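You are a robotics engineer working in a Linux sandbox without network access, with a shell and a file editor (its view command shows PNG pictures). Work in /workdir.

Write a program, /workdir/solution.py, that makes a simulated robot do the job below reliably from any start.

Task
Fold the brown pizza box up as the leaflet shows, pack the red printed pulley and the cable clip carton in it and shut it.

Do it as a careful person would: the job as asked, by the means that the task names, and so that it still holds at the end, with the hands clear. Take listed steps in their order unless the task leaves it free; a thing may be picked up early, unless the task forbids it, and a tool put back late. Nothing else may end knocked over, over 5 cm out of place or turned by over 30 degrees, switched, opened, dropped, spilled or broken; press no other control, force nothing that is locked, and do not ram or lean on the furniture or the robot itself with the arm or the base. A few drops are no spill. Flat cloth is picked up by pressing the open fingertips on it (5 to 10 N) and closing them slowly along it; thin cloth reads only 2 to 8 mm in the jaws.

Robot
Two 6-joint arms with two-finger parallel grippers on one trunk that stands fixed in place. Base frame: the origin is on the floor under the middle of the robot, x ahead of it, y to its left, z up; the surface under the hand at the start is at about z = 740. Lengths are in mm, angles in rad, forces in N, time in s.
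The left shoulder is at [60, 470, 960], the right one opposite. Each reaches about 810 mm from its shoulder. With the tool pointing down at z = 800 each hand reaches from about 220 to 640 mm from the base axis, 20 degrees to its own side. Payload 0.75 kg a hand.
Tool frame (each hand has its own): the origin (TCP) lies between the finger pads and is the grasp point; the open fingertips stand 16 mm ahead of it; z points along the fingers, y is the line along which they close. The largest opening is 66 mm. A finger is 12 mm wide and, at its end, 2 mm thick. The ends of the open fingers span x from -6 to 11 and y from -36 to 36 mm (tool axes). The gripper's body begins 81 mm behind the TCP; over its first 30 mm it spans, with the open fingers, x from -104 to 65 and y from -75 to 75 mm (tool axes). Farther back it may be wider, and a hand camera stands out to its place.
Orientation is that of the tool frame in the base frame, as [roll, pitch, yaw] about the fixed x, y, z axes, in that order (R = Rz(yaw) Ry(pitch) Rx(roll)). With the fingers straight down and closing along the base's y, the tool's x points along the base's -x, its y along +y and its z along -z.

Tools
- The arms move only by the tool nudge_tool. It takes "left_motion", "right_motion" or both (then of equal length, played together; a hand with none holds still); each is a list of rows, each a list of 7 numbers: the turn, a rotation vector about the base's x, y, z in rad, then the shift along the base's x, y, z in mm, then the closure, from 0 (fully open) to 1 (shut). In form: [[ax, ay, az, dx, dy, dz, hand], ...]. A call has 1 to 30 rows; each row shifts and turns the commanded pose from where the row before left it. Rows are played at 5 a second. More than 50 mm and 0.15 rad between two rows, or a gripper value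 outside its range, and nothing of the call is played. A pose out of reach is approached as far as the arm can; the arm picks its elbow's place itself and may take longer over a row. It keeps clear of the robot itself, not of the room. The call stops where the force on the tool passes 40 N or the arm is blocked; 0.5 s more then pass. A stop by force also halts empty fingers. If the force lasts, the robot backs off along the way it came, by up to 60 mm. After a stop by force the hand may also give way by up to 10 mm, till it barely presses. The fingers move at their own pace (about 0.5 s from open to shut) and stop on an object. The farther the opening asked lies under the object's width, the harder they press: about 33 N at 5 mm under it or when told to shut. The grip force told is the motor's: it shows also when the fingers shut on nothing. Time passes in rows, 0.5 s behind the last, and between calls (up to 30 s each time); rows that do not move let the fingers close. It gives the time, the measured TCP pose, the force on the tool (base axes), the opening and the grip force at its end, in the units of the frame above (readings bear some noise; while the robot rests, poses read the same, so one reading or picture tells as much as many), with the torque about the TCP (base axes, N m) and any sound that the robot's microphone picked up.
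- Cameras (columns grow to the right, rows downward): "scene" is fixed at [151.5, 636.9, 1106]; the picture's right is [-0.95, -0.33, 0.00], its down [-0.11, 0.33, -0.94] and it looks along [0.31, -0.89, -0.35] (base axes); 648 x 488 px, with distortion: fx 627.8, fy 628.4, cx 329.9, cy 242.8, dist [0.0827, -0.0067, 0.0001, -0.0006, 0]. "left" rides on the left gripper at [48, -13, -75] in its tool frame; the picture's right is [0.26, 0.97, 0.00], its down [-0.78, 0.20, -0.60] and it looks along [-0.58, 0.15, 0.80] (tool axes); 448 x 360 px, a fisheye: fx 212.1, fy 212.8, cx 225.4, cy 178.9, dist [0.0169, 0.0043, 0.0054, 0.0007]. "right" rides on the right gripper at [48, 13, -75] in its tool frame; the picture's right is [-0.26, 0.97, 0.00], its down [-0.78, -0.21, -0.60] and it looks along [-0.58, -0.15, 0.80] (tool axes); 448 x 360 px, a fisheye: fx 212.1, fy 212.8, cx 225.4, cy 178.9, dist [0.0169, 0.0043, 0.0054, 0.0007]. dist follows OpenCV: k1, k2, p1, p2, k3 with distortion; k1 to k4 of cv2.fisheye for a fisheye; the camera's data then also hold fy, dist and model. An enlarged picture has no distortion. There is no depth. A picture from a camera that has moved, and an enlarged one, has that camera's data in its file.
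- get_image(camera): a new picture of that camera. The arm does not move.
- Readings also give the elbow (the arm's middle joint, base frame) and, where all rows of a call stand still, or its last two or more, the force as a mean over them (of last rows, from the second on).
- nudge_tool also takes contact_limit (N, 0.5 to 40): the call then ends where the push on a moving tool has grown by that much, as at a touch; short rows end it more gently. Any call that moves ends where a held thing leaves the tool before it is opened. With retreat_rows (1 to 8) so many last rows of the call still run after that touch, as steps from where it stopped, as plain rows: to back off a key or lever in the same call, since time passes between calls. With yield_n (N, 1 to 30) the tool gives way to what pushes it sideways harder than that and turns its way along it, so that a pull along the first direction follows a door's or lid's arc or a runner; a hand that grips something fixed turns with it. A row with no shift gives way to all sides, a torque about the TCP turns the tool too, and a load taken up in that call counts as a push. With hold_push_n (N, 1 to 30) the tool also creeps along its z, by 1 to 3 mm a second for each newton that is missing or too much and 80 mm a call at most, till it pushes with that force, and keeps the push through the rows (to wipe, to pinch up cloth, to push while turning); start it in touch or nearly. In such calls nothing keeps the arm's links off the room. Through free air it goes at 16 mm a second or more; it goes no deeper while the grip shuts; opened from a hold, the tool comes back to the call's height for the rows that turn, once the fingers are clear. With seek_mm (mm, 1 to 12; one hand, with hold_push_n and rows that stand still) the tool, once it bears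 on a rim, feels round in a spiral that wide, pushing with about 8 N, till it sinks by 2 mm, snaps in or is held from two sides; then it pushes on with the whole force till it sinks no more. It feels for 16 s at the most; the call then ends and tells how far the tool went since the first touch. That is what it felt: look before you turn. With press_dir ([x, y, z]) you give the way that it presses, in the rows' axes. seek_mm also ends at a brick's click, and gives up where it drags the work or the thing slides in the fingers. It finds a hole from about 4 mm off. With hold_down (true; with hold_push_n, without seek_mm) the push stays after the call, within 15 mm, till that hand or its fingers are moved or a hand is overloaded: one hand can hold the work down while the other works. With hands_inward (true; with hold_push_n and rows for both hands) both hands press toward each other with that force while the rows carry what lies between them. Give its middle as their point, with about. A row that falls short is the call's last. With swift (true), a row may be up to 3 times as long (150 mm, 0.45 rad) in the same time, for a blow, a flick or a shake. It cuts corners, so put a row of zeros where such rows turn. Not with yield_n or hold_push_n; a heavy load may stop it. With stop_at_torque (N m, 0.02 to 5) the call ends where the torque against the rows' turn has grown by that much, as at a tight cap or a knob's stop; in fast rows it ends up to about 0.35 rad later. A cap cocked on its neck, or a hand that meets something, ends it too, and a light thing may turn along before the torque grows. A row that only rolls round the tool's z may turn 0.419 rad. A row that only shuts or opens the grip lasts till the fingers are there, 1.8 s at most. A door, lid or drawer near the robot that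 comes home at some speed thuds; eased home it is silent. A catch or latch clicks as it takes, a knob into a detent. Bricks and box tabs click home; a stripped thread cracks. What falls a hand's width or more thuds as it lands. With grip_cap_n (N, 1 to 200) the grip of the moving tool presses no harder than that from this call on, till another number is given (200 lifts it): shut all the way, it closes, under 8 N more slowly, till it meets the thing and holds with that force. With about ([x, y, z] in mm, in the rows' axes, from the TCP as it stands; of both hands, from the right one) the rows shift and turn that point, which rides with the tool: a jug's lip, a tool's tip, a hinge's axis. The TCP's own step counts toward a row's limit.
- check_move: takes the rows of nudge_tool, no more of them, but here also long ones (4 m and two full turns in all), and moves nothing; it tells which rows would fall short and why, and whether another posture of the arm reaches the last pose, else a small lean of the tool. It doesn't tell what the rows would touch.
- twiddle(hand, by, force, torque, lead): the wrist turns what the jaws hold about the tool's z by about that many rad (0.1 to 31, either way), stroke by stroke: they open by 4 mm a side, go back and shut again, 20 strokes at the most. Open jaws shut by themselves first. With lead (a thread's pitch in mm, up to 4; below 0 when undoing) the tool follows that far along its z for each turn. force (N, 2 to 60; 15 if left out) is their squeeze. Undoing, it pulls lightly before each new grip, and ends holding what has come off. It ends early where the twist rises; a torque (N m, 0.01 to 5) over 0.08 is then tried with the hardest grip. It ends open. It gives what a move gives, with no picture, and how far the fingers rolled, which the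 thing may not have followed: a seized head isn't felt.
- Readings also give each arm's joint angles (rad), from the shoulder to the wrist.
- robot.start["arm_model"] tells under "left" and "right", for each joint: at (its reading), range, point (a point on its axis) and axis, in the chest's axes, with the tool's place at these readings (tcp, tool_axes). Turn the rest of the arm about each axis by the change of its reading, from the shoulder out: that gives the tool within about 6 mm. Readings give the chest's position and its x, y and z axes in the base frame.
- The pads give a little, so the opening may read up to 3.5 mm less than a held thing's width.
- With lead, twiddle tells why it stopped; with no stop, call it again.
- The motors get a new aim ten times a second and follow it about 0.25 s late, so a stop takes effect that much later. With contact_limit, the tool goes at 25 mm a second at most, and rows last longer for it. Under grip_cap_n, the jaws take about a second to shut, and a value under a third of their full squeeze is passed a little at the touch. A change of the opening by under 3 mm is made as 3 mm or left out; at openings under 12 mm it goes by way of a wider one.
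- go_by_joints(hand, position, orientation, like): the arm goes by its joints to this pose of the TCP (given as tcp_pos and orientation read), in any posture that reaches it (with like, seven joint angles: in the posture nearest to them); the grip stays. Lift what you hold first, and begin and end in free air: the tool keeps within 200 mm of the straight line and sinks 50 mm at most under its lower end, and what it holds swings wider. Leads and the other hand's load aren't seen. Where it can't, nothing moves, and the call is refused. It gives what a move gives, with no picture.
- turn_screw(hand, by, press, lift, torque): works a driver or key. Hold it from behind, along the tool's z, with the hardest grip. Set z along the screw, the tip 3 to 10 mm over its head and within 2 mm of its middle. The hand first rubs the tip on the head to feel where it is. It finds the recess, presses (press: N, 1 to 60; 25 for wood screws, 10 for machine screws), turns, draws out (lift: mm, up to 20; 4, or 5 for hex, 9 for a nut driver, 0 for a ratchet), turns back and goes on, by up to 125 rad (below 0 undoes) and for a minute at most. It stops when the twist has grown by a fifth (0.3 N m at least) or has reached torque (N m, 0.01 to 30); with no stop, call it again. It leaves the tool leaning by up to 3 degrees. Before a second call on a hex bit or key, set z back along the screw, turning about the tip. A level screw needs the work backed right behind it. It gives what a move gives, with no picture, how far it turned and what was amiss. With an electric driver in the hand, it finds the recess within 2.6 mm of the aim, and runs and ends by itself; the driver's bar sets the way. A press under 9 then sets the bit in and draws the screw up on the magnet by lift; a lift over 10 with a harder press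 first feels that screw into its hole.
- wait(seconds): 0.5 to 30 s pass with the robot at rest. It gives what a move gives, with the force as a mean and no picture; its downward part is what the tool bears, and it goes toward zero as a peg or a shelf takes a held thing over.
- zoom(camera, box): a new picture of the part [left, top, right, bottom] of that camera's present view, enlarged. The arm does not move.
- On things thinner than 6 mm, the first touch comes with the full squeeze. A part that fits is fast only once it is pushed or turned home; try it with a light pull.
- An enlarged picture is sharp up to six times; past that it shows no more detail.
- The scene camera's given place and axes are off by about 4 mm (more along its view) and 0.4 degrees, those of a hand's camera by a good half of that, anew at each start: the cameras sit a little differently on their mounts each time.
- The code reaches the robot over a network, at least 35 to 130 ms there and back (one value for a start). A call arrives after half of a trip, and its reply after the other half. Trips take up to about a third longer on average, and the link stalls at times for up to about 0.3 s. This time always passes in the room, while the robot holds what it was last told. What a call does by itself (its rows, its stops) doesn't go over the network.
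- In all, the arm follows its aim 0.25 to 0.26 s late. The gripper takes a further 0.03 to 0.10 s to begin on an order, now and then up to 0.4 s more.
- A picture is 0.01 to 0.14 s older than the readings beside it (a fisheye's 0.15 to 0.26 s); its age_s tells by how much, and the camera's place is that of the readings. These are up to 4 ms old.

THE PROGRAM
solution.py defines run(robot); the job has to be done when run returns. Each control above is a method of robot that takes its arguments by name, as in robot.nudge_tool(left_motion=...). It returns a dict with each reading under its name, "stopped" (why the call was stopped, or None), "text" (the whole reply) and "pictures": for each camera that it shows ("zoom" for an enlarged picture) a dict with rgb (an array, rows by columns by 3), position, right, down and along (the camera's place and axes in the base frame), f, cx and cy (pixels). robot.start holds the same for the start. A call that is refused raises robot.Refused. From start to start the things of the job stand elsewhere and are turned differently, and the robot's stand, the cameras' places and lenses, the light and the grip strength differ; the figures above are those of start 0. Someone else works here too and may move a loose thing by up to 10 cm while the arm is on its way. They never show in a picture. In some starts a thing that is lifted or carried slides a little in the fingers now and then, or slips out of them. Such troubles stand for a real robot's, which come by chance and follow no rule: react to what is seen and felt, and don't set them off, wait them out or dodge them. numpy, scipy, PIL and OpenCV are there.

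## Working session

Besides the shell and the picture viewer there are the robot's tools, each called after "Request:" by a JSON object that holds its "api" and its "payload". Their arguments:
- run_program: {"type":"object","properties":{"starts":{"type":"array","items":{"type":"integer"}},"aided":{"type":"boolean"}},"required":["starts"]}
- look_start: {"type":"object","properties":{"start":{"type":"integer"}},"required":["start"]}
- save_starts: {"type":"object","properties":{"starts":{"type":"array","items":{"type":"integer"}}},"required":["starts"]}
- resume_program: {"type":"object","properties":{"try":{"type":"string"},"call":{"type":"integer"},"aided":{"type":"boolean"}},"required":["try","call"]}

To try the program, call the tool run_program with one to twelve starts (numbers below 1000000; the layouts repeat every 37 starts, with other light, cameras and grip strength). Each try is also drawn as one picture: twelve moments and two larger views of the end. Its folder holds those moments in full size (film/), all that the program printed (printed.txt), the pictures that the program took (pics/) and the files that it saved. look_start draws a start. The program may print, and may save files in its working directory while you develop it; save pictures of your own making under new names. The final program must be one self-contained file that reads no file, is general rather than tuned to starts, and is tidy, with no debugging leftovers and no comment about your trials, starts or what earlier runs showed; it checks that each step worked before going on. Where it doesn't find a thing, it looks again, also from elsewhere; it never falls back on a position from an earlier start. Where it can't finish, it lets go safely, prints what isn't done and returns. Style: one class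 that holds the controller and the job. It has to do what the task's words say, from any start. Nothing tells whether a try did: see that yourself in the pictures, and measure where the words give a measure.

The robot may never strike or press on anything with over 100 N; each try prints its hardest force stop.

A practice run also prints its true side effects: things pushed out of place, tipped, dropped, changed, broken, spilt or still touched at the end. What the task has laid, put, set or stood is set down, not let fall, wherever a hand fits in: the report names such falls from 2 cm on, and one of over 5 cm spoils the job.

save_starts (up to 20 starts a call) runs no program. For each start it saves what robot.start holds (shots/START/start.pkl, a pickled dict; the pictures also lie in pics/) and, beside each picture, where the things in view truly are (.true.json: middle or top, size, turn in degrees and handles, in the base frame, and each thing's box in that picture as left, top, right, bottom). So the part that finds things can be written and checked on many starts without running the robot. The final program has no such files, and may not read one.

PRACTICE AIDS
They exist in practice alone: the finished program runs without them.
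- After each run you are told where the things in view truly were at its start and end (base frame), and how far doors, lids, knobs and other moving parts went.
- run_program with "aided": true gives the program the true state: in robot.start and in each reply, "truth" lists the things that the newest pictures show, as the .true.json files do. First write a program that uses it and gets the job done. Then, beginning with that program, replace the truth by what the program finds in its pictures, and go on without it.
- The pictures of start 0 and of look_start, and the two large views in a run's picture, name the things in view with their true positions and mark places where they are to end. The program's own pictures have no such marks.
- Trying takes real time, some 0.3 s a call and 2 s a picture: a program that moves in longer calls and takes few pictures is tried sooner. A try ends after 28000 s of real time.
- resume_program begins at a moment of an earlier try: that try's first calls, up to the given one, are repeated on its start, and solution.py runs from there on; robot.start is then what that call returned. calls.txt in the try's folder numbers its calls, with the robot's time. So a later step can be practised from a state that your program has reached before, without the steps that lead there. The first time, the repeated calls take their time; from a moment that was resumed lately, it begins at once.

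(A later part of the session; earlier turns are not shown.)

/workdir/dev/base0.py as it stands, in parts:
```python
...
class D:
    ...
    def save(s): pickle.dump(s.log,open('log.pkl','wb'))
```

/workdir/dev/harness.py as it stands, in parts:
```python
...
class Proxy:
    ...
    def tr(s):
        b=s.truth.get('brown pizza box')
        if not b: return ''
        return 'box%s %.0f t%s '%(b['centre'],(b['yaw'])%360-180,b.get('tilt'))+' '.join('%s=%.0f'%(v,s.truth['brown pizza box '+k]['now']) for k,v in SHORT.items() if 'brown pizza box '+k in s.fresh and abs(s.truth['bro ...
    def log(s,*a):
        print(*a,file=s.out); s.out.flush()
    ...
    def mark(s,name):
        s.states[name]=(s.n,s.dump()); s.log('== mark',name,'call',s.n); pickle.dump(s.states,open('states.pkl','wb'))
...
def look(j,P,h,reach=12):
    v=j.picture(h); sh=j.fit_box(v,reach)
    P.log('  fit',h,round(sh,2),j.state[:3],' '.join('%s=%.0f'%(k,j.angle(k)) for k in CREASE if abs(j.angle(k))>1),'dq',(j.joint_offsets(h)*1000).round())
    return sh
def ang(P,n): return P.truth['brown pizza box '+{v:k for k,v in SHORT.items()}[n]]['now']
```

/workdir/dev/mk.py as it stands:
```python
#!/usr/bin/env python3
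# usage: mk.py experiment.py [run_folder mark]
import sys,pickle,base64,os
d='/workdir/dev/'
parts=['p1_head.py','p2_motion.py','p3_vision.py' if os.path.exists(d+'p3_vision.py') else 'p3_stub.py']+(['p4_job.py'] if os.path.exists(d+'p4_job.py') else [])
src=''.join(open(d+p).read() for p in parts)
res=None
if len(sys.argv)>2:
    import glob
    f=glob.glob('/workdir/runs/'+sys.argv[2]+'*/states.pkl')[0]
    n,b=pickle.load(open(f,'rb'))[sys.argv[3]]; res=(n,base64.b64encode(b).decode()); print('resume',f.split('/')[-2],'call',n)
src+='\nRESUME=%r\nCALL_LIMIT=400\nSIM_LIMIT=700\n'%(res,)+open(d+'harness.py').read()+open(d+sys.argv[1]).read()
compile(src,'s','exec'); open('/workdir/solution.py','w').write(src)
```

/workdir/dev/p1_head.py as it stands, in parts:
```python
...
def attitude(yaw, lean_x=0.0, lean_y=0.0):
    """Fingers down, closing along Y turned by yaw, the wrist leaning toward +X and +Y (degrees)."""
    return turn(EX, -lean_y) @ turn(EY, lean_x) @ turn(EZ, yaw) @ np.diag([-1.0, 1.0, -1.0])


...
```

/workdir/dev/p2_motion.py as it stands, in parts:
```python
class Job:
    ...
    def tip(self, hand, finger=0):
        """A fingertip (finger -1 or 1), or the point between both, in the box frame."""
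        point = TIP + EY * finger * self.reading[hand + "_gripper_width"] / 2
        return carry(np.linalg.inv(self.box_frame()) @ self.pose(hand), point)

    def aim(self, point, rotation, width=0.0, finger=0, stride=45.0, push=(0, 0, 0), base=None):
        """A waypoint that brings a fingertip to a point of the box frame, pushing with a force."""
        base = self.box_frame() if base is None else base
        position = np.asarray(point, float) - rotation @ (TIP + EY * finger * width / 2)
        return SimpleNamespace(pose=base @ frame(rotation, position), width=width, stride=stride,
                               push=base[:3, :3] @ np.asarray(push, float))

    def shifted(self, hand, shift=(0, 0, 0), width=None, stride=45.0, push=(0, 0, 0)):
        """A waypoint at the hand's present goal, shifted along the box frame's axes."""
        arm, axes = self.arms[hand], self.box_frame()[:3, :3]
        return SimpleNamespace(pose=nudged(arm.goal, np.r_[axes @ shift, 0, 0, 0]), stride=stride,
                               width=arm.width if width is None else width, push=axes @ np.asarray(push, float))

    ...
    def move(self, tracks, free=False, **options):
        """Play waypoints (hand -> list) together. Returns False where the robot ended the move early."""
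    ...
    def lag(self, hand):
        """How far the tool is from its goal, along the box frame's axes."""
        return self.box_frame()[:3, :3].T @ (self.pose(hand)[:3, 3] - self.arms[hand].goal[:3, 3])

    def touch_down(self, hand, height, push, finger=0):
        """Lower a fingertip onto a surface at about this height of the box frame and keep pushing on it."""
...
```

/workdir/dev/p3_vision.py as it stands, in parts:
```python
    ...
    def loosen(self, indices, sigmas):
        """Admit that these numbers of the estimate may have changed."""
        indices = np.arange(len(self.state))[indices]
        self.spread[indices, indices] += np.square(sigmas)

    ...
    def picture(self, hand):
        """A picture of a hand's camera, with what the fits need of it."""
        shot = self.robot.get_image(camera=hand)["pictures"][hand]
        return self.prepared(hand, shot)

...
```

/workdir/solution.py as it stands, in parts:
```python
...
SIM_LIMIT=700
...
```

```bash
cd /workdir; for f in runs/016*; do echo $f; sed -n '/^z0/,$p' $f/log.txt | sed 's/\. / /g; s/  */ /g; s/\[ /[/g; s/ \]/]/g' | cut -c1-200; done
```

```text
runs/016_start113
z0 2.1405232644057897
== mark a call 12
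#13 14s L tip[-100.4 36.9 13.2] lag[-0.9 1.8 -0.3] F[-12.4 8.7 12.3] w66 box[416.0, 74.0, 741.0] 0 t0 
[-131.4 37.4 2]
#14 15s L tip[-100.2 36.9 13.2] lag[-0.7 1.7 -0.3] F[-13.3 7.2 8.5] w66 R tip[1.7 -44.6 3.1] lag[1.7 1.3 0.4] F[-2 -7.6 27.4] w0 box[416.0, 74.0, 741.0] 0 t0 
[-131.3 37.4 2.1]
#15 16s L tip[-74.4 47.4 32.9] lag[17.9 12.1 -4.5] F[0.2 0.3 -3.2] w66 box[418.0, 74.0, 741.0] 0 t0 
[-105.3 46.1 21.6]
#16 pic left box[418.0, 74.0, 741.0] 0 t0 
runs/016_start2
z0 0.5686025401283175
== mark a call 11
#12 13s L tip[-99.1 36.9 5.2] lag[-1.3 1.7 -0] F[-9.8 7.8 12] w66 box[417.0, 75.0, 741.0] 0 t0 
[-131.8 37.4 0.6]
#13 14s L tip[-96.2 37.1 5.2] lag[1.6 2 -0] F[-12.2 5.2 10.2] w66 R tip[0.1 -45 3.1] lag[0.8 1.5 0.4] F[-2.4 -8.3 29] w0 box[417.0, 75.0, 741.0] 0 t0 
[-128.9 37.2 0.6]
#14 16s L tip[-72.4 47.5 23.8] lag[18 12.2 -5.5] F[0.1 0.9 -3.3] w66 box[419.0, 76.0, 741.0] -1 t0 
[-105.1 46.1 18.9]
#15 pic left box[419.0, 76.0, 741.0] -1 t0 
runs/016_start39
z0 3.5741662152386837
== mark a call 13
#14 15s L tip[-100.3 29.1 8.8] lag[-1.2 1.9 -0.3] F[-8.4 4.3 5.1] w66 box[416.0, 74.0, 741.0] 0 t0 
[-132 36.6 3.5]
#15 16s L tip[-100.1 29 8.8] lag[-1 1.8 -0.3] F[-9.5 2.9 2.8] w66 R tip[-1.5 -43.8 3.9] lag[0.2 0.1 0] F[0.8 -2.6 23] w0 box[416.0, 74.0, 741.0] 0 t0 
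[-131.8 36.5 3.5]
#16 18s L tip[-76 41.3 29.4] lag[15.5 13.9 -3.8] F[-0.1 0.4 -3.2] w66 box[417.0, 74.0, 741.0] 0 t0 
[-107.8 48.1 23.8]
#17 pic left box[417.0, 74.0, 741.0] 0 t0 
runs/016_start76
z0 1.7419969324976528
== mark a call 12
#13 14s L tip[-97.7 41.9 5] lag[1.2 -2 0.1] F[-9.5 4.8 5.5] w66 box[419.0, 75.0, 741.0] 0 t0 
[-129.2 32.9 1.8]
#14 15s L tip[-97.4 41.4 5] lag[1.5 -2.5 0.1] F[-9.7 2 5.6] w66 R tip[-0.2 -43.4 3.6] lag[0.1 2.6 0.9] F[-1.5 -5.3 24.8] w0 box[419.0, 75.0, 741.0] 0 t0 
[-129 32.5 1.8]
#15 16s L tip[-75.6 52.6 24.9] lag[15.8 8.6 -4.1] F[-0.5 0.6 -3.9] w66 box[419.0, 75.0, 741.0] 0 t0 
[-106.7 42.4 21.4]
#16 pic left box[419.0, 75.0, 741.0] 0 t0 
```

```bash
cd /workdir/dev; sed -i "s/'%s=%.0f'%(v,s.truth/'%s=%.1f'%(v,s.truth/; s/\['now'\])>1)/['now'])>0.45)/" harness.py; sed -i "s/return 'box%s %.0f t%s '%(b\['centre'\],(b\['yaw'\])%360-180,b.get('tilt'))/return 'box[%d %d %d] %.0f%s '%(*b['centre'],(b['yaw'])%360-180,' t%s'%b['tilt'] if b.get('tilt') else '')/" harness.py
cat > e5.py <<'E'
CALL_LIMIT=90; SIM_LIMIT=130
def experiment(j,P):
    L=attitude(-90,-8,0); z0=0.6
    def at(x,z,push=(0,0,0),y=35): return j.aim((x,y,z),L,66,-1,stride=8,push=push)
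    j.move({'left':[at(-130.5,z0,(3,0,-2)),at(-130.5,z0,(6,0,-2))]})
    for k in range(8):
        j.move({'left':[at(-130.5,z0+1.5*k,(6,0,0))]})
        if abs(j.lag('left')[0])>6: break
    for variant in range(2):
        if ang(P,'nS')>8: return
        P.log('VARIANT',variant)
        j.move({'left':[at(-130,20),at(-137,20),at(-137,9)]},free=True)
        j.loosen(slice(0,3),[2,2,.7]); look(j,P,'left')
        z0=j.touch_down('left',0,4,-1); P.log('z0',z0)
        j.move({'left':[at(-130.5,z0,(3,0,-2)),at(-130.5,z0,(6,0,-2))]})
        if variant==0:
            for y in (45,55,45,35):
                j.move({'left':[at(-130.5,z0,(8,0,0),y)]*2})
        else:
            for k in range(6):
                j.reading=P.nudge_tool(left_motion=[[0,0,0,0,0,1.0,0]]*4,hold_push_n=5,press_dir=[1,0,0])
                if j.tip('left',-1)[0]>-120: break
E
./mk.py e5.py 016_start2 a
```

```text
resume 016_start2 call 11
```

Request:
{"api": "resume_program", "payload": {"try": "016_start2", "call": 11, "aided": true}}

```text
start 2: the program ran to its end; ended at 42 s after 27 calls; force stops 0; side effects: order box is still touched; order box right side is still touched; picture: runs/017_start2/film.png
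truly, at the start (base frame, mm): brown pizza box middle [416.0, 74.0, 741.0], turned -180.0 degrees; red printed pulley middle [619.0, -61.0, 748.0], turned 167.0 degrees; brown pizza box inside top [416.0, 72.0, 743.0], turned -180.0 degrees; cable clip carton middle [584.0, 223.0, 748.0], turned 111.0 degrees; purple bed glue middle [287.0, -635.0, 787.0], turned -90.0 degrees; bed cleaner bottle middle [350.0, -590.0, 789.0], turned -90.0 degrees; red oil bottle middle [287.0, -700.0, 784.0], turned -90.0 degrees; orange dusting brush middle [287.0, -765.0, 782.0], turned -90.0 degrees; brown pizza box inner wall middle [415.0, 240.0, 741.0], turned to 0.0 degrees (shut 90.0, open 0.0); brown pizza box wall top middle [415.0, 213.0, 741.0], turned to -0.0 degrees (shut 90.0, open 0.0); brown pizza box front wall middle [415.0, 185.0, 741.0], turned to -0.0 degrees (shut 90.0, open 0.0); red scrap tray middle [505.0, 395.0, 754.0], turned -90.0 degrees; brown pizza box left front ear middle [521.0, 187.0, 741.0], turned to -0.0 degrees (shut 90.0, open 0.0); brown pizza box right front ear middle [309.0, 186.0, 741.0], turned to -0.0 degrees (shut 90.0, open 0.0); teal caddy middle [495.0, -491.0, 757.0], turned -90.0 degrees; white carrying handle middle [325.0, -445.0, 790.0], turned 0.0 degrees
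truly, at the end (base frame, mm): brown pizza box middle [424.0, 76.0, 741.0], turned 177.0 degrees; red printed pulley middle [619.0, -61.0, 748.0], turned 167.0 degrees; brown pizza box inside top [424.0, 74.0, 743.0], turned 177.0 degrees; cable clip carton middle [584.0, 223.0, 748.0], turned 111.0 degrees; brown pizza box right side middle [318.0, 81.0, 746.0], turned to 10.6 degrees (shut 90.0, open 0.0); brown pizza box back wall middle [419.0, -35.0, 741.0], turned to 0.1 degrees (shut 90.0, open 0.0); brown pizza box right front ear middle [324.0, 193.0, 746.0], turned to -0.0 degrees (shut 90.0, open 0.0); brown pizza box left back ear middle [525.0, -40.0, 742.0], turned to 0.1 degrees (shut 90.0, open 0.0); brown pizza box left side middle [530.0, 71.0, 742.0], turned to 0.1 degrees (shut 90.0, open 0.0); brown pizza box right back ear middle [313.0, -30.0, 746.0], turned to 0.1 degrees (shut 90.0, open 0.0); brown pizza box front wall middle [429.0, 187.0, 742.0], turned to 0.2 degrees (shut 90.0, open 0.0); brown pizza box wall top middle [430.0, 215.0, 742.0], turned to -0.0 degrees (shut 90.0, open 0.0); brown pizza box lid middle [414.0, -141.0, 742.0], turned to -0.1 degrees (shut 90.0, open 0.0); brown pizza box inner wall middle [432.0, 242.0, 742.0], turned to -0.0 degrees (shut 90.0, open 0.0); brown pizza box left lid wing middle [510.0, -149.0, 742.0], turned to -0.0 degrees (shut 90.0, open 0.0); brown pizza box right lid wing middle [318.0, -140.0, 742.0], turned to -0.0 degrees (shut 90.0, open 0.0)
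truly, parts that move: brown pizza box inner wall turns from 90 (shut) to 0 (open) degrees: 0 at the start, 0 to 0 on the way, -0 at the end; brown pizza box wall top turns from 90 (shut) to 0 (open) degrees: -0 at the start, -0 to -0 on the way, -0 at the end; brown pizza box front wall turns from 90 (shut) to 0 (open) degrees: -0 at the start, -0 to 0.3 on the way, 0.2 at the end; brown pizza box left front ear turns from 90 (shut) to 0 (open) degrees: -0 at the start, -0 to -0 on the way, -0 at the end; brown pizza box right front ear turns from 90 (shut) to 0 (open) degrees: -0 at the start, -0 to -0 on the way, -0 at the end; brown pizza box lid flap turns from 90 (shut) to 0 (open) degrees: 0 at the start, 0 to 0 on the way, 0 at the end; brown pizza box lid turns from 90 (shut) to 0 (open) degrees: 0 at the start, -0.2 to 0 on the way, -0.1 at the end; brown pizza box right side turns from 90 (shut) to 0 (open) degrees: 0 at the start, 0 to 10.6 on the way, 10.6 at the end
```

```bash
cd /workdir; ./lg
```

```text
05:27:25
/workdir/runs/017_start2
#12 13s L tip[-96.5 37.5 5.3] lag[1.4 2.3 0] F[-6.3 4.7 5.8] w66 box[417 75 741] 0 
#13 14s L tip[-96.3 37.4 5.3] lag[1.6 2.2 0] F[-8.5 4.2 7.2] w66 box[417 75 741] 0 
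#14 15s L tip[-96.2 37.4 5.4] lag[1.7 2.2 -1.4] F[-5.5 1.8 -3] w66 box[417 75 741] 0 
#15 15s L tip[-96 37.5 5.6] lag[1.9 2.3 -2.7] F[-4.5 -0.7 -2.9] w66 box[417 75 741] 0 
#16 16s L tip[-95.9 37.5 5.7] lag[2 2.3 -4.1] F[-4 -0.8 -4.4] w66 box[418 75 741] 0 nS=0.6
#17 17s L tip[-95.8 37.5 6.7] lag[2.1 2.3 -4.6] F[-3.8 -0.7 -4.6] w66 box[418 75 741] 0 nS=1.8
#18 18s L tip[-95.7 37.7 7.6] lag[2.2 2.5 -5.2] F[-4.1 -0.8 -4.4] w66 box[418 75 741] 0 nS=3.0
#19 19s L tip[-95.5 37.9 9.3] lag[2.4 2.7 -5] F[-3.4 -0.9 -5.3] w66 box[418 76 741] 0 nS=4.8
#20 20s L tip[-95.2 37.8 10.5] lag[2.7 2.6 -5.2] F[-3.3 -1.2 -5.7] w66 box[418 76 741] 0 nS=5.6
VARIANT 0
#21 21s L tip[-104.2 35.4 12.6] lag[0.1 0.4 -1] F[1 -0.2 2.3] w66 box[418 76 741] 0 nS=0.9
#22 pic left box[418 76 741] 0 nS=0.9
 fit left 1.0 [416.4 70.8 0] dq [8 1 -9 12 -2 -45.]
#23 23s L tip[-106.5 34.8 5.3] lag[-1 0.2 0.6] F[-0.5 0.8 14.7] w66 box[418 76 741] 0 nS=0.9
z0 0.6715608096887884
#24 24s L tip[-96.6 36.1 5.3] lag[1.3 1 -0] F[-6.7 4.5 5.4] w66 box[418 76 741] 0 nS=0.8
#25 25s L tip[-94.8 43 5.8] lag[3 -1.9 0.5] F[-0.9 -7.7 -4] w66 box[420 76 741] -1 nS=1.0
#26 26s L tip[-93.2 53.7 5.6] lag[4.6 -1.2 0.4] F[-0.7 -6.1 -2.8] w66 box[421 76 741] -1 nS=1.2
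#27 27s L tip[-92.8 53.6 5.5] lag[5.1 8.4 0.1] F[-10.3 10.4 6.5] w66 box[421 76 741] -1 nS=1.2
#28 28s L tip[-91.9 46.7 5.5] lag[6 11.3 0.1] F[-11.5 11.7 8.9] w66 box[422 76 741] -1 nS=1.9
VARIANT 1
#29 30s L tip[-104.1 34.8 13.7] lag[0.3 -0.3 0.1] F[1.9 -0.6 2] w66 box[422 76 741] -1 nS=1.4
#30 pic left box[422 76 741] -1 nS=1.4
 fit left 0.99 [419.3 70.9 -1.2] dq [9 0 -8 15 -0 -41.]
#31 32s L tip[-108.9 32.7 5.6] lag[-1 0.1 1.1] F[-1.1 1.8 14.7] w66 box[422 76 741] -1 nS=1.4
z0 1.0316507405811919
#32 33s L tip[-99.3 34.3 5.6] lag[-1.5 -0.7 -0] F[-5.1 1.2 2.9] w66 box[422 76 741] -1 nS=1.4
#33 34s L tip[-96.4 35.7 6] lag[1.4 0.6 0.4] F[-7.1 2.6 0.4] w66 box[422 76 741] -1 nS=1.8
#34 36s L tip[-96 36.2 7.3] lag[2 1 1.7] F[-7.1 1.8 -0.9] w66 box[422 76 741] -2 nS=3.5
#35 37s L tip[-95.7 36.5 8.3] lag[2.4 1.3 2.7] F[-5.7 -0 -2.6] w66 box[422 76 741] -2 nS=4.8
#36 39s L tip[-95.2 36.4 9.8] lag[3 1.1 4.2] F[-6.6 -0 -2.3] w66 box[422 76 741] -2 nS=6.6
#37 40s L tip[-94.1 37.2 11.7] lag[4.2 1.8 6] F[-6.8 0.3 -3.8] w66 box[423 76 741] -2 nS=8.8
#38 42s L tip[-92.7 37.7 13.2] lag[5.5 2.3 7.5] F[-6.8 0.2 -5] w66 box[424 76 741] -3 nS=10.6
```

```bash
cd /workdir/dev; cat > e5.py <<'E'
CALL_LIMIT=90; SIM_LIMIT=150
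def experiment(j,P):
    L=attitude(-90,-8,0); z0=0.6
    def at(x,z,push=(0,0,0),y=35): return j.aim((x,y,z),L,66,-1,stride=8,push=push)
    def arc(a,r,f=0,stride=8):
        d=np.array([-np.cos(np.radians(a)),0,np.sin(np.radians(a))])
        return j.aim(np.array([-81.5,35,z0])+r*d,L,66,-1,stride=stride,push=-f*d)
    for k,stride in enumerate((3,1.5,1)):
        if k:
            j.move({'left':[at(-130,20),at(-137,20),at(-137,9)]},free=True)
            j.loosen(slice(0,3),[2,2,.7]); look(j,P,'left')
            z0=j.touch_down('left',0,4,-1); P.log('z0',z0)
        j.move({'left':[at(-130.5,z0,(3,0,-2)),at(-130.5,z0,(6,0,-2)),at(-130.5,z0,(9,0,-1))]})
        for a in (7,14,21,28,35,45):
            j.move({'left':[arc(a,49,9,stride)]})
            if j.lag('left')[0]>10: break
        if ang(P,'nS')>12: break
    j.picture('left')
    P.mark('b')
    j.move({'left':[arc(50,42,5,4)]})
    j.move({'left':[arc(60,38,0,4)]})
    for a in (90,110,130):
        j.move({'left':[arc(a,40)]})
        j.move({'left':[arc(a-25,42),arc(a-45,52)]})
        j.reading=P.wait(seconds=2)
E
./mk.py e5.py 016_start2 a
```

```text
resume 016_start2 call 11
```

Request:
{"api": "resume_program", "payload": {"try": "016_start2", "call": 11, "aided": true}}

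```text
start 2: the program ran to its end; ended at 56 s after 30 calls; force stops 0; side effects: order box is still touched; picture: runs/018_start2/film.png
truly, at the start (base frame, mm): brown pizza box middle [416.0, 74.0, 741.0], turned -180.0 degrees; red printed pulley middle [619.0, -61.0, 748.0], turned 167.0 degrees; brown pizza box inside top [416.0, 72.0, 743.0], turned -180.0 degrees; cable clip carton middle [584.0, 223.0, 748.0], turned 111.0 degrees; purple bed glue middle [287.0, -635.0, 787.0], turned -90.0 degrees; bed cleaner bottle middle [350.0, -590.0, 789.0], turned -90.0 degrees; red oil bottle middle [287.0, -700.0, 784.0], turned -90.0 degrees; orange dusting brush middle [287.0, -765.0, 782.0], turned -90.0 degrees; brown pizza box inner wall middle [415.0, 240.0, 741.0], turned to 0.0 degrees (shut 90.0, open 0.0); brown pizza box wall top middle [415.0, 213.0, 741.0], turned to -0.0 degrees (shut 90.0, open 0.0); brown pizza box front wall middle [415.0, 185.0, 741.0], turned to -0.0 degrees (shut 90.0, open 0.0); red scrap tray middle [505.0, 395.0, 754.0], turned -90.0 degrees; brown pizza box left front ear middle [521.0, 187.0, 741.0], turned to -0.0 degrees (shut 90.0, open 0.0); brown pizza box right front ear middle [309.0, 186.0, 741.0], turned to -0.0 degrees (shut 90.0, open 0.0); teal caddy middle [495.0, -491.0, 757.0], turned -90.0 degrees; white carrying handle middle [325.0, -445.0, 790.0], turned 0.0 degrees
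truly, at the end (base frame, mm): brown pizza box middle [422.0, 76.0, 741.0], turned 179.0 degrees; red printed pulley middle [619.0, -61.0, 748.0], turned 167.0 degrees; brown pizza box inside top [422.0, 74.0, 743.0], turned 179.0 degrees; cable clip carton middle [584.0, 223.0, 748.0], turned 111.0 degrees; brown pizza box back wall middle [419.0, -35.0, 741.0], turned to 0.2 degrees (shut 90.0, open 0.0); brown pizza box right side middle [316.0, 79.0, 742.0], turned to 0.7 degrees (shut 90.0, open 0.0); brown pizza box right front ear middle [319.0, 191.0, 742.0], turned to -0.0 degrees (shut 90.0, open 0.0); brown pizza box left back ear middle [525.0, -37.0, 742.0], turned to 0.1 degrees (shut 90.0, open 0.0); brown pizza box left side middle [528.0, 73.0, 742.0], turned to 0.1 degrees (shut 90.0, open 0.0); brown pizza box front wall middle [425.0, 187.0, 742.0], turned to -0.0 degrees (shut 90.0, open 0.0); brown pizza box right back ear middle [313.0, -32.0, 742.0], turned to 0.1 degrees (shut 90.0, open 0.0); brown pizza box wall top middle [425.0, 215.0, 742.0], turned to -0.0 degrees (shut 90.0, open 0.0); brown pizza box inner wall middle [426.0, 243.0, 742.0], turned to -0.0 degrees (shut 90.0, open 0.0); brown pizza box lid middle [416.0, -141.0, 742.0], turned to -0.2 degrees (shut 90.0, open 0.0); brown pizza box left lid wing middle [512.0, -147.0, 742.0], turned to -0.0 degrees (shut 90.0, open 0.0); brown pizza box right lid wing middle [320.0, -142.0, 742.0], turned to -0.0 degrees (shut 90.0, open 0.0)
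truly, parts that move: brown pizza box inner wall turns from 90 (shut) to 0 (open) degrees: 0 at the start, 0 to 0 on the way, -0 at the end; brown pizza box wall top turns from 90 (shut) to 0 (open) degrees: -0 at the start, -0 to -0 on the way, -0 at the end; brown pizza box front wall turns from 90 (shut) to 0 (open) degrees: -0 at the start, -0 to -0 on the way, -0 at the end; brown pizza box left front ear turns from 90 (shut) to 0 (open) degrees: -0 at the start, -0 to -0 on the way, -0 at the end; brown pizza box right front ear turns from 90 (shut) to 0 (open) degrees: -0 at the start, -0 to -0 on the way, -0 at the end; brown pizza box right side turns from 90 (shut) to 0 (open) degrees: 0.1 at the start, 0 to 6.5 on the way, 0.7 at the end; brown pizza box back wall turns from 90 (shut) to 0 (open) degrees: 0.2 at the start, 0.2 to 0.2 on the way, 0.2 at the end; brown pizza box left back ear turns from 90 (shut) to 0 (open) degrees: 0.1 at the start, 0.1 to 0.1 on the way, 0.1 at the end
```

```bash
cd /workdir; ./lg
```

```text
05:30:09
/workdir/runs/018_start2
#12 13s L tip[-96.2 37.2 5.4] lag[1.7 2.1 0.1] F[-9.8 6 6.7] w66 box[417 75 741] 0 
#13 14s L tip[-95.5 38.1 6] lag[2 2.9 -5.2] F[-5.5 -0.4 -4] w66 box[418 75 741] 0 nS=1.0
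#14 15s L tip[-94.4 38.8 9.5] lag[2.1 3.6 -7.6] F[-6.2 -1.1 -6] w66 box[419 76 741] 0 nS=5.2
#15 16s L tip[-77.7 45.7 18.9] lag[16.9 10.5 -3.9] F[0.4 -0 -2.7] w66 box[419 76 741] 0 
#16 18s L tip[-104.4 36.7 12.5] lag[-0.1 1.6 -1.2] F[-0.9 0.2 2] w66 box[419 76 741] 0 
#17 pic left box[419 76 741] 0 
 fit left 1.0 [417.1 71.3 -0.4] dq [8 1 -9 13 -2 -44.]
#18 19s L tip[-106.9 33.1 5.4] lag[-0.5 -0.2 0.9] F[-0.6 2.6 15] w66 box[419 76 741] 0 
z0 0.7803178792987993
#19 20s L tip[-96.1 35.6 5.4] lag[1.9 0.6 0.1] F[-9.8 4.2 3.6] w66 box[419 76 741] 0 
#20 22s L tip[-95.9 36 7] lag[1.7 0.9 -4.3] F[-5.6 -1.7 -3.9] w66 box[420 76 741] -1 nS=2.3
#21 23s L tip[-94.7 36.8 10.5] lag[1.8 1.7 -6.7] F[-4.9 -2 -6.2] w66 box[421 76 741] -1 nS=6.5
#22 25s L tip[-76.4 45.5 19.9] lag[18.2 10.4 -3] F[-0.3 -0.2 -3] w66 box[421 76 741] -1 
#23 26s L tip[-103.3 34.9 14.6] lag[1 -0 1.1] F[1.6 -1.5 2.8] w66 box[421 76 741] -1 
#24 pic left box[421 76 741] -1 
 fit left 1.0 [418.7 71.7 -1] dq [9 1 -9 14 -1 -43.]
#25 27s L tip[-106.3 33.9 5.3] lag[-0.1 0.4 0.6] F[-2.3 3.2 17.3] w66 box[421 76 741] -1 
z0 0.7403465779471539
#26 29s L tip[-96.6 35.4 5.5] lag[1.3 0.4 0.2] F[-9.5 3.7 4.9] w66 box[421 76 741] -1 
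#27 31s L tip[-96.1 35.5 6.8] lag[1.5 0.4 -4.5] F[-6.2 -2.1 -3.5] w66 box[421 76 741] -1 nS=1.6
#28 32s L tip[-95.6 36.3 10.8] lag[0.9 1.2 -6.4] F[-4.8 -1.8 -5.8] w66 box[422 76 741] -1 nS=6.4
#29 34s L tip[-77.8 45.4 19.8] lag[16.9 10.3 -3.1] F[-0.4 0.1 -4] w66 box[422 76 741] -1 nS=0.7
#30 pic left box[422 76 741] -1 nS=0.7
== mark b call 30
#31 36s L tip[-71.8 39.6 32.8] lag[4.1 4.4 -4.8] F[-0.1 0.3 -3.3] w66 box[422 76 741] -1 nS=0.7
#32 37s L tip[-68.6 35.3 36.7] lag[-0.7 0.2 -1.6] F[-2.8 3 0.9] w66 box[422 76 741] -1 nS=0.7
#33 39s L tip[-50.2 35.4 43] lag[-1.2 0.3 -2.3] F[-2.6 4 1.2] w66 box[422 76 741] -1 nS=0.7
#34 40s L tip[-85.9 34.6 38.9] lag[-0.2 -0.5 -3.3] F[3.5 -4.2 -1.9] w66 box[422 76 741] -1 nS=0.7
#35 43s L tip[-86.1 34.8 39.1] lag[-0.4 -0.3 -3.1] F[3.9 -4.2 -1.9] w66 R tip[0.5 -45.3 3.4] lag[3.5 2.3 0.7] F[-1.7 -3.3 23.4] w0 box[422 76 741] -1 nS=0.7
#36 45s L tip[-35.3 35 40.8] lag[-0 -0 -2.1] F[-3.8 4.4 1.4] w66 box[422 76 741] -1 nS=0.7
#37 47s L tip[-71.5 34.2 49.2] lag[-0.6 -0.9 -3.2] F[3.5 -4.9 -2.5] w66 box[422 76 741] -1 nS=0.7
#38 50s L tip[-71.7 34.4 49.5] lag[-0.8 -0.7 -2.9] F[4.1 -3.9 -2.1] w66 R tip[0.6 -45.2 3.4] lag[3.6 2.3 0.7] F[-2.4 -2.9 24.4] w0 box[422 76 741] -1 nS=0.7
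#39 52s L tip[-23.6 36.2 33.3] lag[-0.4 1.1 -2.7] F[-4.1 3.8 1.4] w66 box[422 76 741] -1 nS=0.7
#40 54s L tip[-53.2 35.3 53.5] lag[0.3 0.2 -3.7] F[3.8 -4.8 -2.4] w66 box[422 76 741] -1 nS=0.7
#41 56s L tip[-53.5 35.6 53.8] lag[0 0.5 -3.4] F[3.7 -4 -2.2] w66 R tip[0.6 -45.2 3.4] lag[3.6 2.3 0.7] F[-2 -2.2 22.7] w0 box[422 76 741] -1 nS=0.7
```

```bash
cd /workdir/dev; cat > e5.py <<'E'
CALL_LIMIT=90; SIM_LIMIT=150
def experiment(j,P):
    L=attitude(-90,-8,0); z0=0.6
    def at(x,z,push=(0,0,0),y=35): return j.aim((x,y,z),L,66,-1,stride=8,push=push)
    def arc(a,r,f=0,stride=8):
        d=np.array([-np.cos(np.radians(a)),0,np.sin(np.radians(a))])
        return j.aim(np.array([-81.5,35,z0])+r*d,L,66,-1,stride=stride,push=-f*d)
    for k,f in enumerate((16,22)):
        if k:
            j.move({'left':[at(-130,20),at(-137,20),at(-137,9)],'right':[j.shifted('right',push=(0,0,-20))]},free=False)
            j.loosen(slice(0,3),[4,4,2]); look(j,P,'left')
            j.move({'left':[at(-136,9)]},free=True)
            z0=j.touch_down('left',0,4,-1); P.log('z0',z0)
        j.move({'left':[at(-130.5,z0,(3,0,-2)),at(-130.5,z0,(6,0,-3)),at(-130.5,z0,(10,0,-3)),at(-130.5,z0,(f,0,-3))],'right':[j.shifted('right',push=(-x,0,-20)) for x in (0,2,5,f*.6)]})
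        for a in (7,14,21,28,35,45):
            j.move({'left':[arc(a,49,f,1.5)]})
            if j.lag('left')[0]>12: break
        if ang(P,'nS')>12: break
    j.picture('left')
    if ang(P,'nS')<12: return
    P.mark('b')
    j.move({'left':[arc(50,42,5,4)],'right':[j.shifted('right',push=(-3,0,-20))]})
    j.move({'left':[arc(60,38,0,4)]})
    for a in (90,110,130):
        j.move({'left':[arc(a,40)]})
        j.move({'left':[arc(a-25,42),arc(a-45,52)]})
        j.reading=P.wait(seconds=2)
E
./mk.py e5.py 016_start2 a
```

```text
resume 016_start2 call 11
```

Request:
{"api": "resume_program", "payload": {"try": "016_start2", "call": 11, "aided": true}}

```text
start 2: the program ran to its end; ended at 28 s after 13 calls; force stops 0; side effects: order box is still touched; order box right side is still touched; picture: runs/019_start2/film.png
truly, at the start (base frame, mm): brown pizza box middle [416.0, 74.0, 741.0], turned -180.0 degrees; red printed pulley middle [619.0, -61.0, 748.0], turned 167.0 degrees; brown pizza box inside top [416.0, 72.0, 743.0], turned -180.0 degrees; cable clip carton middle [584.0, 223.0, 748.0], turned 111.0 degrees; purple bed glue middle [287.0, -635.0, 787.0], turned -90.0 degrees; bed cleaner bottle middle [350.0, -590.0, 789.0], turned -90.0 degrees; red oil bottle middle [287.0, -700.0, 784.0], turned -90.0 degrees; orange dusting brush middle [287.0, -765.0, 782.0], turned -90.0 degrees; brown pizza box inner wall middle [415.0, 240.0, 741.0], turned to 0.0 degrees (shut 90.0, open 0.0); brown pizza box wall top middle [415.0, 213.0, 741.0], turned to -0.0 degrees (shut 90.0, open 0.0); brown pizza box front wall middle [415.0, 185.0, 741.0], turned to -0.0 degrees (shut 90.0, open 0.0); red scrap tray middle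 [505.0, 395.0, 754.0], turned -90.0 degrees; brown pizza box left front ear middle [521.0, 187.0, 741.0], turned to -0.0 degrees (shut 90.0, open 0.0); brown pizza box right front ear middle [309.0, 186.0, 741.0], turned to -0.0 degrees (shut 90.0, open 0.0); teal caddy middle [495.0, -491.0, 757.0], turned -90.0 degrees; white carrying handle middle [325.0, -445.0, 790.0], turned 0.0 degrees
truly, at the end (base frame, mm): brown pizza box middle [430.0, 74.0, 741.0], turned 173.0 degrees; red printed pulley middle [619.0, -61.0, 748.0], turned 167.0 degrees; brown pizza box inside top [430.0, 73.0, 743.0], turned 173.0 degrees; cable clip carton middle [584.0, 223.0, 748.0], turned 111.0 degrees; brown pizza box right side middle [325.0, 87.0, 742.0], turned to 1.0 degrees (shut 90.0, open 0.0); brown pizza box back wall middle [417.0, -36.0, 741.0], turned to 0.1 degrees (shut 90.0, open 0.0); brown pizza box right front ear middle [339.0, 199.0, 742.0], turned to 0.0 degrees (shut 90.0, open 0.0); brown pizza box right back ear middle [312.0, -23.0, 742.0], turned to 0.2 degrees (shut 90.0, open 0.0); brown pizza box left side middle [536.0, 62.0, 742.0], turned to 0.1 degrees (shut 90.0, open 0.0); brown pizza box left back ear middle [522.0, -48.0, 742.0], turned to 0.1 degrees (shut 90.0, open 0.0); brown pizza box front wall middle [444.0, 185.0, 742.0], turned to 0.6 degrees (shut 90.0, open 0.0); brown pizza box wall top middle [447.0, 212.0, 742.0], turned to -0.0 degrees (shut 90.0, open 0.0); brown pizza box lid middle [404.0, -141.0, 742.0], turned to -0.1 degrees (shut 90.0, open 0.0); brown pizza box inner wall middle [450.0, 240.0, 742.0], turned to -0.0 degrees (shut 90.0, open 0.0); brown pizza box right lid wing middle [309.0, -133.0, 742.0], turned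 to -0.0 degrees (shut 90.0, open 0.0); brown pizza box left lid wing middle [499.0, -156.0, 742.0], turned to -0.0 degrees (shut 90.0, open 0.0)
truly, parts that move: brown pizza box inner wall turns from 90 (shut) to 0 (open) degrees: 0 at the start, 0 to 0 on the way, -0 at the end; brown pizza box wall top turns from 90 (shut) to 0 (open) degrees: -0 at the start, -0 to -0 on the way, -0 at the end; brown pizza box front wall turns from 90 (shut) to 0 (open) degrees: -0 at the start, -0 to 0.6 on the way, 0.6 at the end; brown pizza box left front ear turns from 90 (shut) to 0 (open) degrees: -0 at the start, -0 to -0 on the way, -0 at the end; brown pizza box right front ear turns from 90 (shut) to 0 (open) degrees: -0 at the start, -0 to -0 on the way, 0 at the end; brown pizza box right side turns from 90 (shut) to 0 (open) degrees: 0.1 at the start, 0 to 10.7 on the way, 1 at the end; brown pizza box back wall turns from 90 (shut) to 0 (open) degrees: 0.2 at the start, 0.1 to 0.2 on the way, 0.1 at the end; brown pizza box left back ear turns from 90 (shut) to 0 (open) degrees: 0.1 at the start, 0.1 to 0.1 on the way, 0.1 at the end
```

```bash
cd /workdir; ./lg
```

```text
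05:31:59
/workdir/runs/019_start2
#12 13s L tip[-96.1 37 5.5] lag[1.7 1.8 0.2] F[-16.4 6.7 9.1] w66 R tip[-0.1 -44.9 3.2] lag[0.7 1.6 0.5] F[-1.1 -13.5 27.4] w0 box[417 75 741] 0 
#13 15s L tip[-93.4 40.6 5.8] lag[4.2 5.3 -5.5] F[-11.6 0.1 -3.7] w66 box[420 76 741] -1 nS=0.5
#14 16s L tip[-92.3 41.3 8.3] lag[4.2 6 -8.8] F[-10.3 -0.6 -4.6] w66 box[420 76 741] -1 nS=3.6
#15 18s L tip[-90.7 42.4 12] lag[4 6.9 -10.8] F[-10.6 -0.1 -5.6] w66 box[421 76 741] -2 nS=7.8
#16 19s L tip[-89.9 42.9 14.6] lag[2.3 7.4 -13.7] F[-9.4 -1.1 -6.2] w66 box[421 76 741] -2 nS=10.7
#17 20s L tip[-63.2 55.5 24.7] lag[25.8 20 -8.7] F[0.2 0.3 -2.6] w66 box[422 76 741] -2 
#18 22s L tip[-105.1 34.6 13.7] lag[-0.8 -0.4 0.1] F[0.7 -1.4 1.9] w66 R tip[1.9 -43.6 3.3] lag[2.7 2.8 0.6] F[-0 -0.6 22.6] w0 box[422 76 741] -2 
#19 pic left box[422 76 741] -2 
 fit left 1.0 [419.8 72.9 -2.2] dq [8 2 -9 11 -2 -45.]
#20 23s L tip[-104.9 36.1 10.8] lag[-1.5 1 -2.8] F[2.8 -5.1 -3.4] w66 box[422 76 741] -2 
#21 24s L tip[-102.7 36.4 5.3] lag[0.6 1.4 0.8] F[-1.1 0.9 12.5] w66 box[422 76 741] -2 
z0 0.7257409590003654
#22 26s L tip[-92.9 38.1 5.6] lag[4.9 3 0.2] F[-21.1 6.1 4.5] w66 R tip[0.1 -45.6 3.3] lag[3.2 3.2 0.6] F[8.9 -5.6 23.8] w0 box[424 76 741] -3 
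#23 28s L tip[-84.4 44.7 6.3] lag[13.1 9.4 -5.1] F[-15.4 1.6 -4] w66 box[430 74 741] -7 nS=1.0 FW=0.6
#24 pic left box[430 74 741] -7 nS=1.0 FW=0.6
```

```bash
cd /workdir/dev; cat > e5.py <<'E'
CALL_LIMIT=90; SIM_LIMIT=150
def experiment(j,P):
    L=attitude(0,0,8); 
    def at(y,z,push=(0,0,0)): return j.aim((-101,y,z),L,66,1,stride=25,push=push)
    def arc(a,r,f=0,stride=8):
        d=np.array([0,np.cos(np.radians(a)),np.sin(np.radians(a))])
        return j.aim(np.array([-101,83.3,z0])+r*d,L,66,1,stride=stride,push=-f*d)
    j.move({'left':[j.shifted('left',(0,0,40)),at(148,50)]},free=True)
    look(j,P,'left')
    j.move({'left':[at(148,10)]},free=True)
    look(j,P,'left')
    z0=j.touch_down('left',0,4,1); P.log('z0',z0)
    j.move({'left':[at(142.6,z0,(0,-3,-2)),at(142.6,z0,(0,-7,-3))]})
    for a in (7,14,21,28,35,45):
        j.move({'left':[arc(a,59,7,2)]})
        if abs(j.lag('left')[1])>12: break
    j.picture('left')
    if ang(P,'nFE')<12: return
    j.move({'left':[arc(40,68,0,4)]})
    j.reading=P.wait(seconds=1)
    j.move({'left':[arc(15,68,0),arc(20,52,0),arc(40,50,0)]})
    for a in (70,90,110,130):
        j.move({'left':[arc(a-20,48),arc(a,48)]})
        j.move({'left':[arc(a-25,48),arc(a-50,50)]})
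        j.reading=P.wait(seconds=2)
    j.reading=P.wait(seconds=10)
    j.picture('left')
E
./mk.py e5.py 016_start2 a
```

```text
resume 016_start2 call 11
```

Request:
{"api": "resume_program", "payload": {"try": "016_start2", "call": 11, "aided": true}}

```text
start 2: the program ran to its end; ended at 72 s after 31 calls; force stops 0; side effects: order box is still touched; picture: runs/020_start2/film.png
truly, at the start (base frame, mm): brown pizza box middle [416.0, 74.0, 741.0], turned -180.0 degrees; red printed pulley middle [619.0, -61.0, 748.0], turned 167.0 degrees; brown pizza box inside top [416.0, 72.0, 743.0], turned -180.0 degrees; cable clip carton middle [584.0, 223.0, 748.0], turned 111.0 degrees; purple bed glue middle [287.0, -635.0, 787.0], turned -90.0 degrees; bed cleaner bottle middle [350.0, -590.0, 789.0], turned -90.0 degrees; red oil bottle middle [287.0, -700.0, 784.0], turned -90.0 degrees; orange dusting brush middle [287.0, -765.0, 782.0], turned -90.0 degrees; brown pizza box inner wall middle [415.0, 240.0, 741.0], turned to 0.0 degrees (shut 90.0, open 0.0); brown pizza box wall top middle [415.0, 213.0, 741.0], turned to -0.0 degrees (shut 90.0, open 0.0); brown pizza box front wall middle [415.0, 185.0, 741.0], turned to -0.0 degrees (shut 90.0, open 0.0); red scrap tray middle [505.0, 395.0, 754.0], turned -90.0 degrees; brown pizza box left front ear middle [521.0, 187.0, 741.0], turned to -0.0 degrees (shut 90.0, open 0.0); brown pizza box right front ear middle [309.0, 186.0, 741.0], turned to -0.0 degrees (shut 90.0, open 0.0); teal caddy middle [495.0, -491.0, 757.0], turned -90.0 degrees; white carrying handle middle [325.0, -445.0, 790.0], turned 0.0 degrees
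truly, at the end (base frame, mm): brown pizza box middle [418.0, 76.0, 741.0], turned -179.0 degrees; red printed pulley middle [619.0, -61.0, 748.0], turned 167.0 degrees; brown pizza box inside top [418.0, 75.0, 743.0], turned -179.0 degrees; cable clip carton middle [584.0, 223.0, 748.0], turned 111.0 degrees; brown pizza box back wall middle [419.0, -35.0, 742.0], turned to 0.2 degrees (shut 90.0, open 0.0); brown pizza box right front ear middle [311.0, 187.0, 749.0], turned to 14.5 degrees (shut 90.0, open 0.0); brown pizza box right side middle [312.0, 75.0, 742.0], turned to 0.1 degrees (shut 90.0, open 0.0); brown pizza box left back ear middle [525.0, -33.0, 742.0], turned to 0.1 degrees (shut 90.0, open 0.0); brown pizza box left side middle [524.0, 77.0, 742.0], turned to 0.1 degrees (shut 90.0, open 0.0); brown pizza box right back ear middle [313.0, -35.0, 742.0], turned to 0.1 degrees (shut 90.0, open 0.0); brown pizza box front wall middle [417.0, 188.0, 742.0], turned to 0.0 degrees (shut 90.0, open 0.0); brown pizza box wall top middle [417.0, 215.0, 742.0], turned to -0.0 degrees (shut 90.0, open 0.0); brown pizza box inner wall middle [416.0, 243.0, 742.0], turned to -0.0 degrees (shut 90.0, open 0.0); brown pizza box lid middle [420.0, -141.0, 742.0], turned to -0.2 degrees (shut 90.0, open 0.0); brown pizza box left lid wing middle [516.0, -143.0, 742.0], turned to -0.0 degrees (shut 90.0, open 0.0); brown pizza box right lid wing middle [324.0, -145.0, 742.0], turned to -0.0 degrees (shut 90.0, open 0.0)
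truly, parts that move: brown pizza box inner wall turns from 90 (shut) to 0 (open) degrees: 0 at the start, 0 to 0 on the way, -0 at the end; brown pizza box wall top turns from 90 (shut) to 0 (open) degrees: -0 at the start, -0 to -0 on the way, -0 at the end; brown pizza box front wall turns from 90 (shut) to 0 (open) degrees: -0 at the start, -0 to -0 on the way, 0 at the end; brown pizza box left front ear turns from 90 (shut) to 0 (open) degrees: -0 at the start, -0 to -0 on the way, -0 at the end; brown pizza box right front ear turns from 90 (shut) to 0 (open) degrees: -0 at the start, -0 to 39.6 on the way, 14.5 at the end; brown pizza box right side turns from 90 (shut) to 0 (open) degrees: 0.1 at the start, 0.1 to 0.4 on the way, 0.1 at the end; brown pizza box back wall turns from 90 (shut) to 0 (open) degrees: 0.2 at the start, 0.2 to 0.2 on the way, 0.2 at the end; brown pizza box left back ear turns from 90 (shut) to 0 (open) degrees: 0.1 at the start, 0.1 to 0.1 on the way, 0.1 at the end
```

```bash
cd /workdir; ./lg | sed 's/R tip.*w0//'
```

```text
05:36:14
/workdir/runs/020_start2
#12 16s L tip[-100.7 115.9 54.3] lag[-0.1 0.4 -0.2] F[3.6 -2.6 -1.6] w66 box[417 75 741] 0 
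#13 pic left box[417 75 741] 0 
 fit left 1.0 [415.5 71.5 -0] dq [8 2 -9 11 -1 -50.]
#14 17s L tip[-101.3 116.1 14.4] lag[-0.4 0.7 -0.2] F[0.7 -0.7 2.2] w66 box[417 75 741] 0 
#15 pic left box[417 75 741] 0 
 fit left 1.0 [415.5 71.8 -0.1] dq [9 1 -9 11 1 -50.]
#16 18s L tip[-101.6 115.9 5.8] lag[-0.5 1 1.5] F[-2.7 3 20] w66 box[417 75 741] 0 
#17 19s L tip[-101.9 116.1 5.8] lag[-0.3 0.2 0] F[3.3 -4.2 -0.8] w66 box[417 75 741] 0 
z0 1.2258579637019835
#18 20s L tip[-102.9 110.3 5.5] lag[-1.8 0.3 -0.3] F[-3.6 9.1 7.1] w66 box[417 76 741] 0 
#19 22s L tip[-102.8 109.9 10.3] lag[-1.8 0.5 -2.7] F[0.7 6.5 -4] w66 box[417 76 741] 0 nFE=4.7
#20 23s L tip[-102.9 109.4 16.8] lag[-1.8 1.3 -3.3] F[-0.5 6.5 -3.5] w66 box[417 76 741] 0 nFE=11.0
#21 24s L tip[-102.9 107.8 22.9] lag[-1.8 2 -4.1] F[-0.3 6.3 -1.9] w66 box[417 76 741] 0 nFE=17.0
#22 26s L tip[-102.8 105.2 29.1] lag[-1.7 2.4 -4.4] F[-1.6 6.2 -2.6] w66 box[417 76 741] 0 nFE=23.6
#23 27s L tip[-102.7 102.1 36.3] lag[-1.7 3 -3.4] F[-1.8 6.4 -0.7] w66 box[417 76 741] 0 nFE=30.9
#24 29s L tip[-102.6 97 43.4] lag[-1.4 4.4 -4.1] F[-2.8 7.1 0.5] w66 box[417 76 741] 1 nFE=39.5
#25 pic left box[417 76 741] 1 nFE=39.6
#26 30s L tip[-100.2 102.4 48.8] lag[0.7 -0.4 -0.7] F[1.9 -3.4 -3.9] w66 box[417 76 741] 1 nFE=15.2
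#27 32s L tip[-100.6 102.6 49] lag[0.4 -0.2 -0.5] F[1.4 -1.7 -3.2] w66  box[417 76 741] 1 nFE=15.1
#28 35s L tip[-101.7 89.4 35.5] lag[-0.7 0.3 -2.4] F[-0.7 -0.5 -2.4] w66 box[417 76 741] 1 nFE=17.1
#29 36s L tip[-101.7 67.8 48.7] lag[-0.7 0.7 -2.2] F[-2.5 3.3 1.2] w66 box[417 76 741] 1 nFE=17.1
#30 38s L tip[-101.5 97.3 22.6] lag[-0.5 -0.2 -0.3] F[-0.5 -1.7 1.5] w66 box[417 76 741] 1 nFE=15.7
#31 41s L tip[-101.8 97.7 21.8] lag[-0.8 0.2 -1.1] F[0.4 0.5 2.1] w66  box[418 76 741] 1 nFE=14.7
#32 43s L tip[-101.8 50.9 51.1] lag[-0.9 0.2 -2.7] F[-3.8 3.6 0.3] w66 box[418 76 741] 1 nFE=14.5
#33 45s L tip[-100.9 89.1 35.9] lag[0.1 0.2 -2] F[3.4 -3.8 -3] w66 box[418 76 741] 1 nFE=14.5
#34 48s L tip[-101.1 89.4 36.2] lag[-0.1 0.5 -1.8] F[3.5 -4.2 -2] w66  box[418 76 741] 1 nFE=14.5
#35 50s L tip[-101.5 35.1 48.7] lag[-0.5 0.9 -2.2] F[-2.9 4.4 0.9] w66 box[418 76 741] 1 nFE=14.5
#36 52s L tip[-100.6 75.2 46.9] lag[0.4 -0.5 -2.2] F[3 -3.4 -1.8] w66 box[418 76 741] 1 nFE=14.5
#37 55s L tip[-100.9 75.4 47] lag[0.1 -0.2 -2.1] F[3.5 -3.4 -1.9] w66  box[418 76 741] 1 nFE=14.5
#38 57s L tip[-102.4 21.5 39.4] lag[-1.3 1.5 -3.2] F[-2.3 4.6 0.7] w66 box[418 76 741] 1 nFE=14.5
#39 59s L tip[-100.7 59 52.5] lag[0.3 -0.5 -2.5] F[3.1 -4.1 -2.2] w66 box[418 76 741] 1 nFE=14.5
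#40 62s L tip[-101.2 59.6 52.6] lag[-0.2 0.2 -2.4] F[2.5 -3.2 -2.8] w66  box[418 76 741] 1 nFE=14.5
#41 72s L tip[-101.2 59.8 53.7] lag[-0.2 0.4 -1.4] F[1.3 -2.5 -2.2] w66  box[418 76 741] 1 nFE=14.5
#42 pic left box[418 76 741] 1 nFE=14.5
```

```bash
cd /workdir; python3 -c "
from PIL import Image
a=Image.open('runs/020_start2/film/06_39s.png') if 0 else None
import glob
f=sorted(glob.glob('runs/020_start2/film/*.png')); print(f)
g=sorted(glob.glob('runs/015_start2/film/*.png'))
m=Image.new('RGB',(1400,700))
m.paste(Image.open(f[4]).crop((140,0,490,350)).resize((700,700),Image.LANCZOS),(0,0))
m.paste(Image.open(g[6]).crop((140,0,490,350)).resize((700,700),Image.LANCZOS),(700,0)); m.save('m1.png')"
```

```text
['runs/020_start2/film/00_11s.png', 'runs/020_start2/film/01_17s.png', 'runs/020_start2/film/02_23s.png', 'runs/020_start2/film/03_29s.png', 'runs/020_start2/film/04_35s.png', 'runs/020_start2/film/05_41s.png', 'runs/020_start2/film/06_41s.png', 'runs/020_start2/film/07_48s.png', 'runs/020_start2/film/08_55s.png', 'runs/020_start2/film/09_62s.png', 'runs/020_start2/film/10_72s.png', 'runs/020_start2/film/11_72s.png']
```

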